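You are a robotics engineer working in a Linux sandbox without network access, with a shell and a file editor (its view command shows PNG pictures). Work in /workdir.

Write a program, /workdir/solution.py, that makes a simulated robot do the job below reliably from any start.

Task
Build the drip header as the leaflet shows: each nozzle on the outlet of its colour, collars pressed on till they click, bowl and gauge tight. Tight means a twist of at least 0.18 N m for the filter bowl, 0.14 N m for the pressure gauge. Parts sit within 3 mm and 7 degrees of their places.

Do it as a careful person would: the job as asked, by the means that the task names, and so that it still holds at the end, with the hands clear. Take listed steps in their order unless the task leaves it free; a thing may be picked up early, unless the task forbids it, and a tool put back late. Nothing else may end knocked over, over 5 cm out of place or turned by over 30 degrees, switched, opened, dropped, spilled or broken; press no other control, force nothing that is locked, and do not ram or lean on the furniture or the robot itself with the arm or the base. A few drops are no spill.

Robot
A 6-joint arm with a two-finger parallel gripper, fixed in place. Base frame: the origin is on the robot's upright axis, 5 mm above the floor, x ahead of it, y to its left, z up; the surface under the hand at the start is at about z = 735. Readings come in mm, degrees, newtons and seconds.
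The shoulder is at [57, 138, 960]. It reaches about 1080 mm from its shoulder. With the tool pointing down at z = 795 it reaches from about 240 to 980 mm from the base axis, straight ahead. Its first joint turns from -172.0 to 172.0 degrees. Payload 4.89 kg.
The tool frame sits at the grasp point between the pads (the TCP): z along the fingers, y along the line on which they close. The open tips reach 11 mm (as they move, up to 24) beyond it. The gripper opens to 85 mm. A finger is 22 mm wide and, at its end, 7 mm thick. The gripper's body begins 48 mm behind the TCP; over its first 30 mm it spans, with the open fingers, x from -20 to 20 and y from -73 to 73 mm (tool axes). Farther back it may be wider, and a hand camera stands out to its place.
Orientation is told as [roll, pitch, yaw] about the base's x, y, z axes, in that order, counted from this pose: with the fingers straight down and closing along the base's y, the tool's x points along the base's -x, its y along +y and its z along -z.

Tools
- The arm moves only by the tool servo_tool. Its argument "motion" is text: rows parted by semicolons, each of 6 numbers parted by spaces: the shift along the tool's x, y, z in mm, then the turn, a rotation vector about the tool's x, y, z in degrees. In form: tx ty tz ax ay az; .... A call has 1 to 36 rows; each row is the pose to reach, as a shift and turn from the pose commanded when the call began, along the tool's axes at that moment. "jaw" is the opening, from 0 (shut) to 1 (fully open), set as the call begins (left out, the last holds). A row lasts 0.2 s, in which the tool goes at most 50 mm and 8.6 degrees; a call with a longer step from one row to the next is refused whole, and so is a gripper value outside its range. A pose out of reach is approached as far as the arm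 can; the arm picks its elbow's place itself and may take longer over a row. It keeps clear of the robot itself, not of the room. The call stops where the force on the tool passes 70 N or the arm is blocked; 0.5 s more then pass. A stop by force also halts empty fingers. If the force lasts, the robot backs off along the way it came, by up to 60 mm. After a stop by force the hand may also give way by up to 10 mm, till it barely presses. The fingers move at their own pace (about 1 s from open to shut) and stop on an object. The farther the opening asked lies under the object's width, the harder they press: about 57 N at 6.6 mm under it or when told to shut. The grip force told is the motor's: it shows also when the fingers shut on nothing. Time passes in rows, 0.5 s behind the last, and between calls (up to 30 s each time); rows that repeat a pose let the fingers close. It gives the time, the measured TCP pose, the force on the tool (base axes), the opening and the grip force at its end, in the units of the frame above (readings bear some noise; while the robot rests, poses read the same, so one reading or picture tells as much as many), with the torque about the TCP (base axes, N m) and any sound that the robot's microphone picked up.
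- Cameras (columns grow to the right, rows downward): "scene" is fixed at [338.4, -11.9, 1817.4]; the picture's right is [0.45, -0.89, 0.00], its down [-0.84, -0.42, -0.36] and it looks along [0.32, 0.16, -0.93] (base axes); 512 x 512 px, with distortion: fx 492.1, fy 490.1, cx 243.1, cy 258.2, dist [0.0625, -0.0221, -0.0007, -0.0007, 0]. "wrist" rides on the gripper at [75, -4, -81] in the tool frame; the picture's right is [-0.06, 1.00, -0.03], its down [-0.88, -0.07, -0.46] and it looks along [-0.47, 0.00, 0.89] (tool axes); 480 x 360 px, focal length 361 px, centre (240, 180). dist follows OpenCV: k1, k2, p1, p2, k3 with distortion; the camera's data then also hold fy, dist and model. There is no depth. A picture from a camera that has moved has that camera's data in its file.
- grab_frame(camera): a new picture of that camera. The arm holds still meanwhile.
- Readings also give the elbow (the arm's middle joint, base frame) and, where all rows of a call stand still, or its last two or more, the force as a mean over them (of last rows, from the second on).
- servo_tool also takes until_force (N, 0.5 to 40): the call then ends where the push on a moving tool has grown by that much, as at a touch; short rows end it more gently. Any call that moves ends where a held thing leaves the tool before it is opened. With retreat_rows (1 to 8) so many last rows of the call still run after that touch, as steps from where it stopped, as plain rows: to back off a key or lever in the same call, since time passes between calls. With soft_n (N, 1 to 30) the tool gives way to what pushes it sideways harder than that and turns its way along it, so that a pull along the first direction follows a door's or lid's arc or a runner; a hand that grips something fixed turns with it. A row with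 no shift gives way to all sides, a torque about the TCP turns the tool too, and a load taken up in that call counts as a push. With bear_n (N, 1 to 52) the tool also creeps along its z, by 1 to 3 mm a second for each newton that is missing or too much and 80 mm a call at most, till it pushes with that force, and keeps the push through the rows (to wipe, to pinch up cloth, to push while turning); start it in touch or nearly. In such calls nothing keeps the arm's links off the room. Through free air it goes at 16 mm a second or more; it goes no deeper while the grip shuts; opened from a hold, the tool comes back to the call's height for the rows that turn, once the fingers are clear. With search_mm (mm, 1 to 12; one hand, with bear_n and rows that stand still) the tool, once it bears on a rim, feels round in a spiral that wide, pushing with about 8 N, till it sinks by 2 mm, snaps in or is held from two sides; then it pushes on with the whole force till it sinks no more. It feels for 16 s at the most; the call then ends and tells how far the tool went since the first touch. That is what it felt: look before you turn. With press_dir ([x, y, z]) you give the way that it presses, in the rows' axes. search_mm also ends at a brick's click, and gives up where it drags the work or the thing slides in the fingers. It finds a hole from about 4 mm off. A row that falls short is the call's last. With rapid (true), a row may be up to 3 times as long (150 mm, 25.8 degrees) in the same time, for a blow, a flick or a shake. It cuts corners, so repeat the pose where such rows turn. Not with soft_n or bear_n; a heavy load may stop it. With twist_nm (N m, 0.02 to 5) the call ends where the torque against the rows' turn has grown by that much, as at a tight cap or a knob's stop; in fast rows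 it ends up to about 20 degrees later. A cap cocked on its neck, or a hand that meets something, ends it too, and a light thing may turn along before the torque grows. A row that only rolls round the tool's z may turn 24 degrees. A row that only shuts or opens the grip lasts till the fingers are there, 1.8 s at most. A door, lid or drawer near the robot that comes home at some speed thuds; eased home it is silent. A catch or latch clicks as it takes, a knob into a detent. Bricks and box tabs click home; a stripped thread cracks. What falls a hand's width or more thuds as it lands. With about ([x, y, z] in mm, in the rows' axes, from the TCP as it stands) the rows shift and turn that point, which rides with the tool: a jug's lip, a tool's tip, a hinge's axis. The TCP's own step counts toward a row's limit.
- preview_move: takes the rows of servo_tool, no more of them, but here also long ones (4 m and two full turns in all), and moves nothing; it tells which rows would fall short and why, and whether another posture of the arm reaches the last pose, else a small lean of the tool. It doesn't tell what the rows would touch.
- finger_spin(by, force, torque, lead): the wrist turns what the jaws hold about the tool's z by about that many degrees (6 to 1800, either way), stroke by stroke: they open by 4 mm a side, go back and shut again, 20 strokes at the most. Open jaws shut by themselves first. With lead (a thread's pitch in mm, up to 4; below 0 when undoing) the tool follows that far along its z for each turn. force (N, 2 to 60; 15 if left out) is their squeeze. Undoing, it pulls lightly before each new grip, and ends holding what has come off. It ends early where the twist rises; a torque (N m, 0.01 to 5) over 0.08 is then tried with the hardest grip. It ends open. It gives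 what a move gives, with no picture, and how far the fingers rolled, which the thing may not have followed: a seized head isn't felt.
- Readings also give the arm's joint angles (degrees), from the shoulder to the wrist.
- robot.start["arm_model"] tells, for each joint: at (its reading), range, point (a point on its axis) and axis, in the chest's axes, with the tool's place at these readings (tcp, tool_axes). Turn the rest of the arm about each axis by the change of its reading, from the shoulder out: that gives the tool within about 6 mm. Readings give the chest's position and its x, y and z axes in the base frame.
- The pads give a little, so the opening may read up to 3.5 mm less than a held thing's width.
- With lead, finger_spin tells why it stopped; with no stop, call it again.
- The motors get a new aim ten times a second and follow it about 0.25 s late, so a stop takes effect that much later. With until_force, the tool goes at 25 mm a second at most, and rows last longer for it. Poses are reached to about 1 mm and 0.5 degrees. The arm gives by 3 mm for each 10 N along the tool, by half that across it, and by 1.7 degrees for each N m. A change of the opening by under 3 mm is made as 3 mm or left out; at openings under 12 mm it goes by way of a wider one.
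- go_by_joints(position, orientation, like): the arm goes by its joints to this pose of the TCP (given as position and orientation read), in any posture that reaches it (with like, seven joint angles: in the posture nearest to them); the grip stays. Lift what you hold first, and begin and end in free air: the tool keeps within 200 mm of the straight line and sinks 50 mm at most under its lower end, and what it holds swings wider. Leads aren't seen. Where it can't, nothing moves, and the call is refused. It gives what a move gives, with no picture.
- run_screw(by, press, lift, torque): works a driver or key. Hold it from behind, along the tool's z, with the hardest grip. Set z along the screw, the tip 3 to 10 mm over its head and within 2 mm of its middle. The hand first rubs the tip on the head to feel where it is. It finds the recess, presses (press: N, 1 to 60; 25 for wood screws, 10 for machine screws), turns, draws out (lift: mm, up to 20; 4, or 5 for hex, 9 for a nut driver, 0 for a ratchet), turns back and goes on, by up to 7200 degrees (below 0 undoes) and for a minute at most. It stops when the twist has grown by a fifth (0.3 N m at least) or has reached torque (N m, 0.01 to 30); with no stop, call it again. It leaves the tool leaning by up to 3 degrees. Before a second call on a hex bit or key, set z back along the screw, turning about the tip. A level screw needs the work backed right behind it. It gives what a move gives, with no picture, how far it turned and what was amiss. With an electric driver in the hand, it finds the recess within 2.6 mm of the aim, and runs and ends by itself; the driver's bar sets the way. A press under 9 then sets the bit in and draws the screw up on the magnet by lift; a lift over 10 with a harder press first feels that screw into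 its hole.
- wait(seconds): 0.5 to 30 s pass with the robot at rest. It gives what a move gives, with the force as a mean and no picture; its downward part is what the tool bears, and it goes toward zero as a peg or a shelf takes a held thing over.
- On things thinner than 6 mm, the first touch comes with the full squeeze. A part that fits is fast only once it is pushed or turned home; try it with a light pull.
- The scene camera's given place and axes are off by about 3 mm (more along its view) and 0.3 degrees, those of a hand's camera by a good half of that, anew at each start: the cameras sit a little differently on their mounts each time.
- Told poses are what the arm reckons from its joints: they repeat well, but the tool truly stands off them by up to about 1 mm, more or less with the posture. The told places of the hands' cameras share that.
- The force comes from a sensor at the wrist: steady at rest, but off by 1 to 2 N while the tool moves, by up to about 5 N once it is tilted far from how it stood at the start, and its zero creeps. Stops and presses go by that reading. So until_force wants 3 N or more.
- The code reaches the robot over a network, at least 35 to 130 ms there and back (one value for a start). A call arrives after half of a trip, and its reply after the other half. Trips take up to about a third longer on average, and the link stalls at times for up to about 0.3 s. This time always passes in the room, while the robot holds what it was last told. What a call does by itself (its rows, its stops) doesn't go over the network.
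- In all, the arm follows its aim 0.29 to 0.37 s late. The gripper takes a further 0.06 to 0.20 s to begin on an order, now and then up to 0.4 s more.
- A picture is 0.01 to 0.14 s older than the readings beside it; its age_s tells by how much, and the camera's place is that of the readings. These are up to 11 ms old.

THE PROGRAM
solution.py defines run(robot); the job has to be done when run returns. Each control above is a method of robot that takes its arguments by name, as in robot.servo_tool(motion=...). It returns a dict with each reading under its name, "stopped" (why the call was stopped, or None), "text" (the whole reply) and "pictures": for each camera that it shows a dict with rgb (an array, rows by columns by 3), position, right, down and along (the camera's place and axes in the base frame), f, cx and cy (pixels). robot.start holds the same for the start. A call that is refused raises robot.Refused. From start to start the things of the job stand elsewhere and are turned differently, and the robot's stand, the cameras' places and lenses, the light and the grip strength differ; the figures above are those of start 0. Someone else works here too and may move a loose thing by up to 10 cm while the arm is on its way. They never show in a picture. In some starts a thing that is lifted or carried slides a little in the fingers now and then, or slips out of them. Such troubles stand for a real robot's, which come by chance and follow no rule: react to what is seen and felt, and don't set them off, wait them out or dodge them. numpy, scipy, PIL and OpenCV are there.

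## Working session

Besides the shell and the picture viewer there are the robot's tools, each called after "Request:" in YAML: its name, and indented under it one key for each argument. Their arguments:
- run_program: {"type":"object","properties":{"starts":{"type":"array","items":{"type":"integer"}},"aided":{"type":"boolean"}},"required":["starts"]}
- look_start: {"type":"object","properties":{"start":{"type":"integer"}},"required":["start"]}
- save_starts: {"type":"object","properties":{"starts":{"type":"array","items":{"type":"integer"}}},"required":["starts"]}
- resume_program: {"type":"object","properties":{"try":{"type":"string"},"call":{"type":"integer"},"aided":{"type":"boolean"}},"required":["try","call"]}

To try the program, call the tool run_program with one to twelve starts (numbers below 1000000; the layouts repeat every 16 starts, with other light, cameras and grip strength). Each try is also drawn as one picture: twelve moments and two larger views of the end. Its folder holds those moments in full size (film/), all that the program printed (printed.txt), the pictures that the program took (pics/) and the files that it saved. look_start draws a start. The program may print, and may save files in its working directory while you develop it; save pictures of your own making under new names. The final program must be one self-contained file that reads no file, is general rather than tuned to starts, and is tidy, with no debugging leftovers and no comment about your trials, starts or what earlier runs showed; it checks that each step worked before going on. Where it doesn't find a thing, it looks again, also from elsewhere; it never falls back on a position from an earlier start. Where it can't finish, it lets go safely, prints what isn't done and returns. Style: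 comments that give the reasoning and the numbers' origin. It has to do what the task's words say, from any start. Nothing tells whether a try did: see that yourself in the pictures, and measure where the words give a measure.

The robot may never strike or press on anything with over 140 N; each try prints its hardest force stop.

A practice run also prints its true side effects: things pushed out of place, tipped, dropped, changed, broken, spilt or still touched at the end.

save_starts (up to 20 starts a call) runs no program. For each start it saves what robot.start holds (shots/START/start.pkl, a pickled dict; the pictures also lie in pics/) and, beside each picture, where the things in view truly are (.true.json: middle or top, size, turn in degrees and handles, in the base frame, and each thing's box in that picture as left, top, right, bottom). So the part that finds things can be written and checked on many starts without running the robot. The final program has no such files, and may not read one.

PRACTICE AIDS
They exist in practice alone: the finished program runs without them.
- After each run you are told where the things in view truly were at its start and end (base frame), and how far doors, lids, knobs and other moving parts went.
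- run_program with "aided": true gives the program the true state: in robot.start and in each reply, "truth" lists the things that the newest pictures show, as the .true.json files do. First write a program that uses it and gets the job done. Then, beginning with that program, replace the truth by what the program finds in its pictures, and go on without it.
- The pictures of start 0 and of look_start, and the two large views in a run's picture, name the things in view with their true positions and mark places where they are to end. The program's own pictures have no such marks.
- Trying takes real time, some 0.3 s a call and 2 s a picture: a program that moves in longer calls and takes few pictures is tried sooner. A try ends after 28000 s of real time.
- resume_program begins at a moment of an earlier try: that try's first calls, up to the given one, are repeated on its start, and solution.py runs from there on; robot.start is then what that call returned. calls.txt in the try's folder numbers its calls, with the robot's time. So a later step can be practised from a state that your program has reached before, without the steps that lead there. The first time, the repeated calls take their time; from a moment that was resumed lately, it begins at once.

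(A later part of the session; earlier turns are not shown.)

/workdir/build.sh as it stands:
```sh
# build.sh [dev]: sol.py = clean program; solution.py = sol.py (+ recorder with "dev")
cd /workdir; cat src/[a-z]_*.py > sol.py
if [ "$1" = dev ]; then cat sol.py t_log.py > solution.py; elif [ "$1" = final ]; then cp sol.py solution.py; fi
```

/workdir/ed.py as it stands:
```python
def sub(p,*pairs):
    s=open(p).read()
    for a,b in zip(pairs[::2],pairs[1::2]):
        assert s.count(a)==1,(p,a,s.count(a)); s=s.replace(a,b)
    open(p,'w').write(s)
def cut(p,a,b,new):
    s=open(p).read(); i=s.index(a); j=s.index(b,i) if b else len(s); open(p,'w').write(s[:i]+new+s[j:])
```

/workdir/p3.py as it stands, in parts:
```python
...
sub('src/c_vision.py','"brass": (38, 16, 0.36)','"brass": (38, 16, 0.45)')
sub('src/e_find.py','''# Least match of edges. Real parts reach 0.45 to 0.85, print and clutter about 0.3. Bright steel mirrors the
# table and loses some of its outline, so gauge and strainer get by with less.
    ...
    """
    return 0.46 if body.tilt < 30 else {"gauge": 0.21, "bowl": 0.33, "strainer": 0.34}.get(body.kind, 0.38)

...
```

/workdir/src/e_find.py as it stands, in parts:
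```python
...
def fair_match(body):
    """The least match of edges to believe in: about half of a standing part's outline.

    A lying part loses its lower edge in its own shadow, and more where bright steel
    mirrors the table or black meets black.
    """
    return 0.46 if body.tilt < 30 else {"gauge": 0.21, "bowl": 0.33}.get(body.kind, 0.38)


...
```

```bash
cd /workdir && python - <<'E'
from ed import sub
sub('src/e_find.py', '{"gauge": 0.21, "bowl": 0.33}.get', '{"gauge": 0.21, "bowl": 0.33, "strainer": 0.34}.get')
E
sh build.sh final; nproc; time timeout 550 python rc.py inspect 018_start2 2>&1 | tail -20
```

```text
2
018_20 n31 2.0s 
018_21 n9 3.4s 
018_23 n27 2.0s 118 PHAN strainer t89 e0.40  | 426 PHAN collar t91 e0.40  | 607 PHAN collar t91 e0.44  | 607 PHAN strainer t6 e0.48 
018_24 n15 1.7s 415 PHAN strainer t10 e0.48  | 454 PHAN strainer t2 e0.69 
018_26 n22 1.4s 78 MISS strainer t0 d52 v2 | 357 PHAN strainer t9 e0.45  | 357 PHAN strainer t10 e0.48  | 424 PHAN strainer t31 e0.48  | 448 PHAN strainer t5 e0.47 
018_29 n5 2.4s 
real	2m4.389s
user	3m49.494s
sys	0m1.940s
```

```bash
cd /workdir && sh build.sh final && awk 'length>120' solution.py; python -c "import solution" && python -m pyflakes solution.py 2>&1 | head; wc solution.py; md5sum solution.py; cp solution.py data/sol_031.py; grep -n -i -E "trial|start [0-9]|debug|open\(|pickle|imwrite" solution.py
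```

```text
python3.13: No module named pyflakes
  2204  13579 111417 solution.py
70e6b35d9bc87f6dc38182e0b2bac3bb  solution.py
```

Request:
run_program:
  starts: [216,217,218,219,220,221,222,223]

```text
start 216: the program ran to its end; ended at 1745 s after 889 calls; force stops 0; side effects: none; picture: runs/031_start216/film.png
truly, at the start (base frame, mm): filter cartridge middle [655.0, 165.0, 782.0], turned 78.0 degrees; mesh strainer middle [362.0, 645.0, 767.0], turned -89.0 degrees; red drip nozzle middle [572.0, 147.0, 776.0], turned 33.0 degrees; mesh strainer middle [350.0, 723.0, 752.0], turned 138.0 degrees; yellow drip nozzle middle [438.0, 479.0, 776.0], turned -55.0 degrees; mesh strainer middle [233.0, 491.0, 752.0], turned 135.0 degrees; blue drip nozzle middle [895.0, 84.0, 754.0], turned 47.0 degrees; mesh strainer middle [165.0, 659.0, 767.0], turned -167.0 degrees; green drip nozzle middle [690.0, 105.0, 776.0], turned 148.0 degrees; filter bowl middle [273.0, 611.0, 777.0], turned -135.0 degrees; pressure gauge middle [366.0, 579.0, 767.0], turned -11.0 degrees; locking collar middle [646.0, 340.0, 765.0], turned -77.0 degrees; locking collar middle [773.0, 138.0, 765.0], turned -128.0 degrees; locking collar middle [775.0, 35.0, 761.0], turned -111.0 degrees; locking collar middle [711.0, 302.0, 761.0], turned 118.0 degrees
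truly, at the end (base frame, mm): filter cartridge middle [350.0, 471.0, 841.0], turned -170.0 degrees; red drip nozzle middle [438.0, 371.0, 841.0], turned 165.0 degrees; yellow drip nozzle middle [475.0, 330.0, 841.0], turned 16.0 degrees; blue drip nozzle middle [512.0, 288.0, 841.0], turned -103.0 degrees; green drip nozzle middle [548.0, 246.0, 841.0], turned -92.0 degrees; filter bowl middle [350.0, 470.0, 839.0], turned -75.0 degrees; pressure gauge middle [397.0, 417.0, 818.0], turned -82.0 degrees; locking collar middle [475.0, 330.0, 821.0], turned 26.0 degrees; locking collar middle [438.0, 371.0, 821.0], turned -3.0 degrees; locking collar middle [512.0, 288.0, 821.0], turned 70.0 degrees; locking collar middle [549.0, 246.0, 821.0], turned -155.0 degrees; drip header pipe middle [445.0, 363.0, 794.0], turned -48.0 degrees; drip header board middle [483.0, 393.0, 748.0], turned -48.0 degrees
red nozzle: the arm was stopped on its way: stopped in row 7: the held thing left the tool; the commanded pose is now the measured one
Tightened: bowl 0.48 N m, gauge 0.32 N m. Clicks heard: 4.
The header is built.

start 217: the program ran to its end; ended at 1787 s after 899 calls; force stops 0; side effects: none; picture: runs/031_start217/film.png
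truly, at the start (base frame, mm): filter cartridge middle [156.0, 545.0, 761.0], turned -27.0 degrees; mesh strainer middle [477.0, 513.0, 746.0], turned 136.0 degrees; red drip nozzle middle [642.0, -64.0, 755.0], turned -146.0 degrees; mesh strainer middle [241.0, 555.0, 746.0], turned 118.0 degrees; yellow drip nozzle middle [741.0, 27.0, 764.0], turned 115.0 degrees; mesh strainer middle [257.0, 456.0, 755.0], turned -39.0 degrees; blue drip nozzle middle [851.0, -117.0, 755.0], turned -127.0 degrees; mesh strainer middle [341.0, 453.0, 755.0], turned 41.0 degrees; green drip nozzle middle [573.0, 38.0, 755.0], turned -137.0 degrees; filter bowl middle [325.0, 593.0, 760.0], turned 129.0 degrees; pressure gauge middle [574.0, 319.0, 755.0], turned 122.0 degrees; locking collar middle [753.0, 225.0, 749.0], turned 145.0 degrees; locking collar middle [772.0, 144.0, 753.0], turned -105.0 degrees; locking collar middle [785.0, 1.0, 753.0], turned 140.0 degrees; locking collar middle [820.0, 130.0, 753.0], turned 152.0 degrees; drip header pipe middle [540.0, 225.0, 781.0], turned -46.0 degrees
truly, at the end (base frame, mm): filter cartridge middle [444.0, 326.0, 827.0], turned 28.0 degrees; red drip nozzle middle [534.0, 232.0, 827.0], turned -2.0 degrees; yellow drip nozzle middle [572.0, 192.0, 827.0], turned -111.0 degrees; blue drip nozzle middle [610.0, 153.0, 827.0], turned 16.0 degrees; green drip nozzle middle [648.0, 113.0, 827.0], turned -2.0 degrees; filter bowl middle [444.0, 326.0, 825.0], turned -162.0 degrees; pressure gauge middle [492.0, 276.0, 805.0], turned 113.0 degrees; locking collar middle [572.0, 192.0, 808.0], turned -122.0 degrees; locking collar middle [610.0, 152.0, 808.0], turned 19.0 degrees; locking collar middle [534.0, 232.0, 808.0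], turned -87.0 degrees; locking collar middle [648.0, 113.0, 808.0], turned -89.0 degrees; drip header pipe middle [541.0, 224.0, 781.0], turned -46.0 degrees; drip header board middle [577.0, 255.0, 736.0], turned -46.0 degrees
filter bowl: the bowl is not where it was seen
strainer in the blue outlet: the arm was stopped on its way: stopped in row 10: the held thing left the tool; the commanded pose is now the measured one
Tightened: bowl 0.27 N m, gauge 0.32 N m. Clicks heard: 4.
The header is built.

start 218: the program ran to its end; ended at 1518 s after 783 calls; force stops 0; side effects: none; picture: runs/031_start218/film.png
truly, at the start (base frame, mm): filter cartridge middle [835.0, -4.0, 776.0], turned -62.0 degrees; mesh strainer middle [495.0, 412.0, 761.0], turned 123.0 degrees; red drip nozzle middle [470.0, 335.0, 770.0], turned -92.0 degrees; mesh strainer middle [435.0, 382.0, 761.0], turned 44.0 degrees; yellow drip nozzle middle [692.0, -188.0, 761.0], turned 147.0 degrees; mesh strainer middle [590.0, 455.0, 746.0], turned -50.0 degrees; blue drip nozzle middle [898.0, -77.0, 770.0], turned 13.0 degrees; mesh strainer middle [501.0, 508.0, 761.0], turned 169.0 degrees; green drip nozzle middle [831.0, -152.0, 770.0], turned 145.0 degrees; filter bowl middle [483.0, 459.0, 785.0], turned 66.0 degrees; pressure gauge middle [317.0, 440.0, 752.0], turned -161.0 degrees; locking collar middle [714.0, 180.0, 759.0], turned 154.0 degrees; locking collar middle [949.0, -220.0, 750.0], turned 120.0 degrees; locking collar middle [928.0, -1.0, 759.0], turned -171.0 degrees; locking collar middle [1002.0, -38.0, 755.0], turned 93.0 degrees; drip header pipe middle [647.0, 127.0, 788.0], turned -49.0 degrees
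truly, at the end (base frame, mm): filter cartridge middle [557.0, 233.0, 834.0], turned 69.0 degrees; red drip nozzle middle [642.0, 135.0, 834.0], turned -1.0 degrees; yellow drip nozzle middle [678.0, 93.0, 834.0], turned -62.0 degrees; blue drip nozzle middle [714.0, 52.0, 834.0], turned 153.0 degrees; green drip nozzle middle [750.0, 11.0, 834.0], turned -74.0 degrees; filter bowl middle [557.0, 233.0, 832.0], turned -37.0 degrees; pressure gauge middle [602.0, 181.0, 811.0], turned -166.0 degrees; locking collar middle [642.0, 135.0, 815.0], turned -76.0 degrees; locking collar middle [714.0, 52.0, 815.0], turned -121.0 degrees; locking collar middle [678.0, 94.0, 815.0], turned -39.0 degrees; locking collar middle [749.0, 11.0, 815.0], turned 161.0 degrees; drip header pipe middle [649.0, 127.0, 788.0], turned -49.0 degrees; drip header board middle [686.0, 156.0, 743.0], turned -49.0 degrees
Tightened: bowl 0.33 N m, gauge 0.46 N m. Clicks heard: 4.
The header is built.

start 219: the program ran to its end; ended at 2171 s after 1111 calls; force stops 0; side effects: none; picture: runs/031_start219/film.png
truly, at the start (base frame, mm): filter cartridge middle [811.0, -207.0, 775.0], turned -106.0 degrees; mesh strainer middle [560.0, 474.0, 759.0], turned 120.0 degrees; red drip nozzle middle [722.0, -186.0, 760.0], turned -15.0 degrees; mesh strainer middle [515.0, 545.0, 759.0], turned -21.0 degrees; yellow drip nozzle middle [866.0, -121.0, 769.0], turned 142.0 degrees; mesh strainer middle [606.0, 498.0, 743.0], turned -59.0 degrees; blue drip nozzle middle [518.0, 441.0, 769.0], turned -51.0 degrees; mesh strainer middle [574.0, 364.0, 759.0], turned -171.0 degrees; green drip nozzle middle [689.0, -90.0, 760.0], turned -52.0 degrees; filter bowl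 middle [414.0, 518.0, 764.0], turned -100.0 degrees; pressure gauge middle [639.0, 293.0, 758.0], turned -168.0 degrees; locking collar middle [790.0, 88.0, 756.0], turned -29.0 degrees; locking collar middle [927.0, -44.0, 756.0], turned 38.0 degrees; locking collar middle [985.0, -162.0, 756.0], turned -83.0 degrees; locking collar middle [850.0, -271.0, 753.0], turned 139.0 degrees; drip header pipe middle [645.0, 132.0, 789.0], turned -57.0 degrees
truly, at the end (base frame, mm): filter cartridge middle [561.0, 265.0, 840.0], turned 37.0 degrees; red drip nozzle middle [641.0, 143.0, 840.0], turned 128.0 degrees; yellow drip nozzle middle [674.0, 90.0, 840.0], turned -87.0 degrees; blue drip nozzle middle [707.0, 39.0, 840.0], turned 114.0 degrees; green drip nozzle middle [741.0, -13.0, 840.0], turned -22.0 degrees; filter bowl middle [562.0, 265.0, 838.0], turned -33.0 degrees; pressure gauge middle [604.0, 199.0, 815.0], turned 109.0 degrees; locking collar middle [641.0, 142.0, 819.0], turned 113.0 degrees; locking collar middle [674.0, 91.0, 819.0], turned 158.0 degrees; locking collar middle [741.0, -13.0, 819.0], turned 4.0 degrees; locking collar middle [707.0, 39.0, 819.0], turned -8.0 degrees; drip header pipe middle [647.0, 132.0, 789.0], turned -57.0 degrees; drip header board middle [689.0, 156.0, 739.0], turned -57.0 degrees
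strainer in the green outlet: the arm was stopped on its way: stopped in row 10: the held thing left the tool; the commanded pose is now the measured one
blue nozzle: the arm was stopped on its way: stopped in row 9: the held thing left the tool; the commanded pose is now the measured one
green nozzle: the arm was stopped on its way: stopped in row 16: the held thing left the tool; the commanded pose is now the measured one
collar on the green outlet: the collar stopped 39 mm short of its place
Tightened: bowl 0.33 N m, gauge 0.31 N m. Clicks heard: 4.
The header is built.

start 220: the program ran to its end; ended at 1598 s after 820 calls; force stops 0; side effects: none; picture: runs/031_start220/film.png
truly, at the start (base frame, mm): filter cartridge middle [218.0, 539.0, 774.0], turned 78.0 degrees; mesh strainer middle [180.0, 469.0, 758.0], turned -85.0 degrees; red drip nozzle middle [638.0, -42.0, 768.0], turned 168.0 degrees; mesh strainer middle [294.0, 626.0, 758.0], turned 60.0 degrees; yellow drip nozzle middle [752.0, -75.0, 768.0], turned 24.0 degrees; mesh strainer middle [302.0, 540.0, 767.0], turned 32.0 degrees; blue drip nozzle middle [1000.0, 47.0, 768.0], turned -45.0 degrees; mesh strainer middle [412.0, 408.0, 767.0], turned -55.0 degrees; green drip nozzle middle [639.0, 40.0, 768.0], turned -39.0 degrees; filter bowl middle [264.0, 424.0, 774.0], turned -68.0 degrees; pressure gauge middle [453.0, 516.0, 761.0], turned 51.0 degrees; locking collar middle [620.0, 312.0, 765.0], turned -8.0 degrees; locking collar middle [857.0, 138.0, 765.0], turned -146.0 degrees; locking collar middle [779.0, 131.0, 765.0], turned -156.0 degrees; locking collar middle [944.0, -15.0, 756.0], turned 44.0 degrees; drip header pipe middle [557.0, 237.0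, 795.0], turned -39.0 degrees
truly, at the end (base frame, mm): filter cartridge middle [446.0, 331.0, 843.0], turned 148.0 degrees; red drip nozzle middle [551.0, 244.0, 843.0], turned -52.0 degrees; yellow drip nozzle middle [596.0, 208.0, 843.0], turned 176.0 degrees; blue drip nozzle middle [641.0, 171.0, 843.0], turned 81.0 degrees; green drip nozzle middle [685.0, 135.0, 843.0], turned 102.0 degrees; filter bowl middle [446.0, 330.0, 841.0], turned 31.0 degrees; pressure gauge middle [502.0, 284.0, 819.0], turned 105.0 degrees; locking collar middle [685.0, 136.0, 823.0], turned 115.0 degrees; locking collar middle [640.0, 172.0, 823.0], turned -15.0 degrees; locking collar middle [551.0, 244.0, 823.0], turned -46.0 degrees; locking collar middle [596.0, 208.0, 823.0], turned -177.0 degrees; drip header pipe middle [560.0, 237.0, 795.0], turned -39.0 degrees; drip header board middle [590.0, 271.0, 748.0], turned -39.0 degrees
truly, parts that move: jar sealer head slides from 0 (shut) to 36 (open) mm: 0.2 at the start, 0.2 to 0.2 on the way, 0.2 at the end; jar sealer pump slides from 0 (shut) to 40 (open) mm: -0 at the start, -0 to -0 on the way, -0 at the end
Tightened: bowl 0.34 N m, gauge 0.41 N m. Clicks heard: 4.
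The header is built.

start 221: the program ran to its end; ended at 1571 s after 797 calls; force stops 0; side effects: none; picture: runs/031_start221/film.png
truly, at the start (base frame, mm): filter cartridge middle [422.0, 690.0, 775.0], turned -72.0 degrees; mesh strainer middle [366.0, 553.0, 761.0], turned -13.0 degrees; red drip nozzle middle [841.0, 215.0, 769.0], turned -77.0 degrees; mesh strainer middle [248.0, 614.0, 761.0], turned -119.0 degrees; yellow drip nozzle middle [800.0, 216.0, 769.0], turned 34.0 degrees; mesh strainer middle [481.0, 645.0, 761.0], turned 75.0 degrees; blue drip nozzle middle [981.0, 322.0, 747.0], turned -65.0 degrees; mesh strainer middle [363.0, 503.0, 761.0], turned -8.0 degrees; green drip nozzle middle [758.0, 179.0, 769.0], turned 45.0 degrees; filter bowl middle [324.0, 680.0, 770.0], turned 171.0 degrees; pressure gauge middle [288.0, 608.0, 760.0], turned 94.0 degrees; locking collar middle [675.0, 433.0, 758.0], turned -146.0 degrees; locking collar middle [856.0, 82.0, 755.0], turned -154.0 degrees; locking collar middle [998.0, 219.0, 758.0], turned 19.0 degrees; locking collar middle [925.0, 99.0, 758.0], turned 175.0 degrees; drip header pipe middle [594.0, 374.0, 788.0], turned -39.0 degrees
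truly, at the end (base frame, mm): filter cartridge middle [488.0, 465.0, 834.0], turned 8.0 degrees; red drip nozzle middle [590.0, 381.0, 834.0], turned 43.0 degrees; yellow drip nozzle middle [634.0, 345.0, 834.0], turned 153.0 degrees; blue drip nozzle middle [677.0, 310.0, 834.0], turned 119.0 degrees; green drip nozzle middle [720.0, 274.0, 834.0], turned 173.0 degrees; filter bowl middle [487.0, 466.0, 832.0], turned 156.0 degrees; pressure gauge middle [542.0, 421.0, 811.0], turned -72.0 degrees; locking collar middle [634.0, 346.0, 815.0], turned -5.0 degrees; locking collar middle [590.0, 381.0, 815.0], turned -58.0 degrees; locking collar middle [720.0, 274.0, 815.0], turned 143.0 degrees; locking collar middle [677.0, 310.0, 815.0], turned -55.0 degrees; drip header pipe middle [599.0, 374.0, 788.0], turned -39.0 degrees; drip header board middle [630.0, 410.0, 742.0], turned -39.0 degrees
Tightened: bowl 0.41 N m, gauge 0.30 N m. Clicks heard: 4.
The header is built.

start 222: the program ran to its end; ended at 1532 s after 791 calls; force stops 0; side effects: none; picture: runs/031_start222/film.png
truly, at the start (base frame, mm): filter cartridge middle [188.0, 460.0, 771.0], turned -26.0 degrees; mesh strainer middle [423.0, 517.0, 763.0], turned -173.0 degrees; red drip nozzle middle [825.0, 134.0, 773.0], turned -36.0 degrees; mesh strainer middle [548.0, 388.0, 763.0], turned -86.0 degrees; yellow drip nozzle middle [785.0, 18.0, 764.0], turned 168.0 degrees; mesh strainer middle [304.0, 413.0, 763.0], turned 121.0 degrees; blue drip nozzle middle [852.0, -8.0, 764.0], turned -118.0 degrees; mesh strainer middle [449.0, 463.0, 763.0], turned -129.0 degrees; green drip nozzle middle [778.0, 157.0, 773.0], turned 95.0 degrees; filter bowl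 middle [326.0, 592.0, 772.0], turned 57.0 degrees; pressure gauge middle [223.0, 499.0, 763.0], turned 32.0 degrees; locking collar middle [660.0, 417.0, 756.0], turned 40.0 degrees; locking collar middle [979.0, 168.0, 761.0], turned 69.0 degrees; locking collar middle [815.0, 276.0, 761.0], turned -7.0 degrees; locking collar middle [913.0, 46.0, 761.0], turned -27.0 degrees; drip header pipe middle [569.0, 287.0, 793.0], turned -33.0 degrees
truly, at the end (base frame, mm): filter cartridge middle [440.0, 373.0, 844.0], turned 52.0 degrees; red drip nozzle middle [561.0, 294.0, 844.0], turned 101.0 degrees; yellow drip nozzle middle [613.0, 261.0, 844.0], turned -44.0 degrees; blue drip nozzle middle [664.0, 228.0, 844.0], turned 29.0 degrees; green drip nozzle middle [715.0, 194.0, 844.0], turned -126.0 degrees; filter bowl middle [440.0, 373.0, 842.0], turned 118.0 degrees; pressure gauge middle [504.0, 331.0, 819.0], turned 131.0 degrees; locking collar middle [664.0, 228.0, 823.0], turned 133.0 degrees; locking collar middle [715.0, 194.0, 823.0], turned -170.0 degrees; locking collar middle [561.0, 294.0, 823.0], turned 119.0 degrees; locking collar middle [612.0, 261.0, 823.0], turned 121.0 degrees; drip header pipe middle [571.0, 288.0, 793.0], turned -33.0 degrees; drip header board middle [599.0, 325.0, 743.0], turned -33.0 degrees
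Tightened: bowl 0.26 N m, gauge 0.43 N m. Clicks heard: 4.
The header is built.

start 223: the program ran to its end; ended at 1680 s after 839 calls; force stops 0; side effects: none; picture: runs/031_start223/film.png
truly, at the start (base frame, mm): filter cartridge middle [603.0, 537.0, 790.0], turned 90.0 degrees; mesh strainer middle [651.0, 442.0, 774.0], turned 22.0 degrees; red drip nozzle middle [776.0, -61.0, 784.0], turned -22.0 degrees; mesh strainer middle [587.0, 621.0, 765.0], turned 121.0 degrees; yellow drip nozzle middle [724.0, -185.0, 775.0], turned -149.0 degrees; mesh strainer middle [637.0, 494.0, 774.0], turned -154.0 degrees; blue drip nozzle middle [847.0, -281.0, 760.0], turned -23.0 degrees; mesh strainer middle [441.0, 453.0, 765.0], turned -44.0 degrees; green drip nozzle middle [698.0, -71.0, 775.0], turned 20.0 degrees; filter bowl middle [506.0, 382.0, 779.0], turned -163.0 degrees; pressure gauge middle [523.0, 565.0, 774.0], turned 18.0 degrees; locking collar middle [795.0, 201.0, 772.0], turned 180.0 degrees; locking collar middle [860.0, -173.0, 772.0], turned -150.0 degrees; locking collar middle [1031.0, -160.0, 763.0], turned -95.0 degrees; locking collar middle [928.0, -7.0, 772.0], turned 150.0 degrees
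truly, at the end (base frame, mm): filter cartridge middle [603.0, 301.0, 853.0], turned 171.0 degrees; red drip nozzle middle [675.0, 179.0, 853.0], turned 99.0 degrees; yellow drip nozzle middle [705.0, 128.0, 853.0], turned -7.0 degrees; blue drip nozzle middle [736.0, 76.0, 853.0], turned -116.0 degrees; green drip nozzle middle [766.0, 24.0, 853.0], turned 154.0 degrees; filter bowl middle [603.0, 302.0, 851.0], turned 107.0 degrees; pressure gauge middle [641.0, 236.0, 829.0], turned 52.0 degrees; locking collar middle [736.0, 76.0, 833.0], turned -76.0 degrees; locking collar middle [675.0, 179.0, 833.0], turned -21.0 degrees; locking collar middle [705.0, 128.0, 833.0], turned 18.0 degrees; locking collar middle [766.0, 24.0, 833.0], turned -90.0 degrees; drip header pipe middle [681.0, 169.0, 803.0], turned -60.0 degrees; drip header board middle [721.0, 191.0, 754.0], turned -59.0 degrees
Tightened: bowl 0.50 N m, gauge 0.50 N m. Clicks heard: 4.
The header is built.
```

```bash
cd /workdir && ls runs/031_start219 runs/031_start219/film; python - <<'E'
from PIL import Image
import glob
for r in sorted(glob.glob('runs/031_start*')):
    print(r, Image.open(r+'/film.png').size)
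E
```

```text
runs/031_start219:
calls.txt
film
film.png
pics
printed.txt
solution.py

runs/031_start219/film:
00_0s.png
01_49s.png
02_124s.png
03_197s.png
04_343s.png
05_539s.png
06_739s.png
07_960s.png
08_1191s.png
09_1471s.png
10_1813s.png
11_2171s.png
runs/031_start216 (1280, 1000)
runs/031_start217 (1280, 1000)
runs/031_start218 (1280, 1000)
runs/031_start219 (1280, 1000)
runs/031_start220 (1280, 1000)
runs/031_start221 (1280, 1000)
runs/031_start222 (1280, 1000)
runs/031_start223 (1280, 1000)
src/d_world, e_find (find_header, calibrate, board_colour, find_board, find_leaflet, find_parts) work offline on all 11 sets (e10.py = test; survey ~18s, local look ~1.3s). Label text gives weak phantom strainers (0.35-0.4).
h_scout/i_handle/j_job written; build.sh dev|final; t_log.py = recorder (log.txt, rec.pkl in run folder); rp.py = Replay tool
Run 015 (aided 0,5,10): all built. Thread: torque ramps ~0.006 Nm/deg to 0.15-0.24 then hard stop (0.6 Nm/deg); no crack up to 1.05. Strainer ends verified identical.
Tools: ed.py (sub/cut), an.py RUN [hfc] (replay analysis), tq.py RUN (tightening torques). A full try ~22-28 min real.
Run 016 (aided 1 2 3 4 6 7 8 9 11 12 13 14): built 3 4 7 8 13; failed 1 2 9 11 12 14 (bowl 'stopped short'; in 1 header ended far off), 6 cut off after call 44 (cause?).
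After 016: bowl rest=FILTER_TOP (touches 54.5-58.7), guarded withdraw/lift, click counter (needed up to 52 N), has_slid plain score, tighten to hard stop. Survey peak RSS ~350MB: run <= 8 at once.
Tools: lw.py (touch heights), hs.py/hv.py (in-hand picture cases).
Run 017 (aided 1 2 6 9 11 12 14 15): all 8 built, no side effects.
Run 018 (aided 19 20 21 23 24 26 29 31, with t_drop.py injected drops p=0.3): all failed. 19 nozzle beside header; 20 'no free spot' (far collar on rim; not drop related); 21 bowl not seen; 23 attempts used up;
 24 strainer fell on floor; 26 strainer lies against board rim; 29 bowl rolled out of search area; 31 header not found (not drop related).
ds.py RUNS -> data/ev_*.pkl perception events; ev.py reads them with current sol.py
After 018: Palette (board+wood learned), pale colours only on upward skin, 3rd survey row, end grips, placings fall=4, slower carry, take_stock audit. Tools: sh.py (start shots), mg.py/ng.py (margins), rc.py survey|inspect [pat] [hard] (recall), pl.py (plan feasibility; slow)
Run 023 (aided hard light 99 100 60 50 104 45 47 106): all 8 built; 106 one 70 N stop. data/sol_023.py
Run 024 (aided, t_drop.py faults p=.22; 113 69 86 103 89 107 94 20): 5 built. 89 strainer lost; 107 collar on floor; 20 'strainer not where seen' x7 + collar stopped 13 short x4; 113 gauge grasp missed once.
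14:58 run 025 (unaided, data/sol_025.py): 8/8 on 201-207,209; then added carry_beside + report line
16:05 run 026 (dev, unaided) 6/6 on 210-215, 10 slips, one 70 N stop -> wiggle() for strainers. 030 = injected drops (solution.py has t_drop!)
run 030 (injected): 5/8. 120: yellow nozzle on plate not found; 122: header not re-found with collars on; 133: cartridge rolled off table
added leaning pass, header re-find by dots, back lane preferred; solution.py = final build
```

View /workdir/runs/031_start219/film.png

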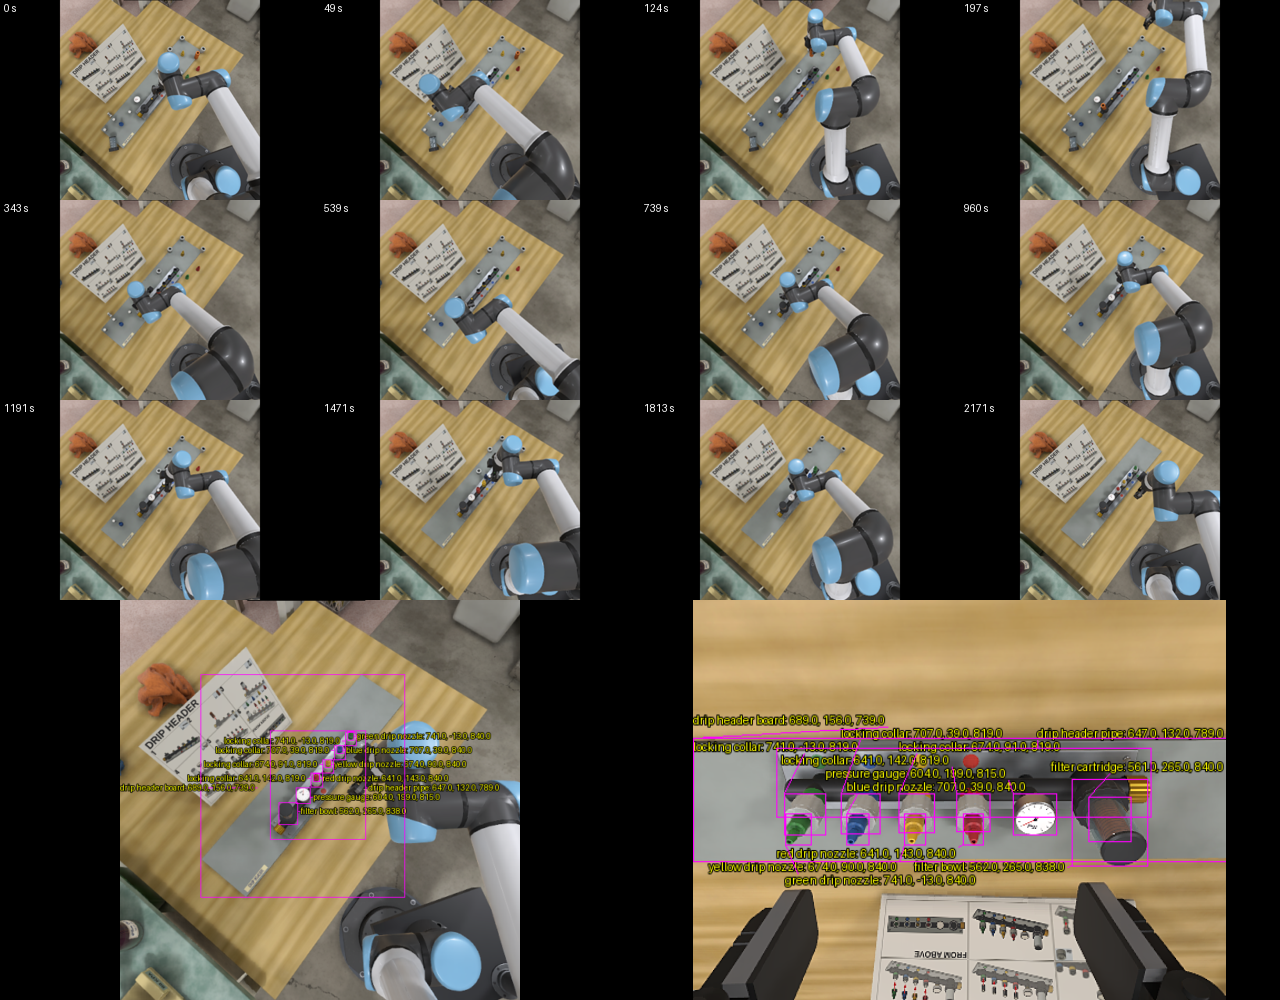

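```bash
cd /workdir && python - <<'E'
from PIL import Image, ImageDraw
import glob
rs=sorted(glob.glob('runs/031_start*'))
W=Image.new('RGB',(1440,1200))
for i,r in enumerate(rs):
    p=sorted(glob.glob(r+'/pics/*wrist*.png'), key=lambda s:int(s.split('/')[-1].split('_')[0]))[-1]
    im=Image.open(p).crop((0,105,480,305)).resize((720,300),Image.LANCZOS)
    ImageDraw.Draw(im).text((4,4),p,fill='red')
    W.paste(im,((i%2)*720,(i//2)*300))
W.save('v/a.png')
E
md5sum solution.py
```

```text
70e6b35d9bc87f6dc38182e0b2bac3bb  solution.py
```

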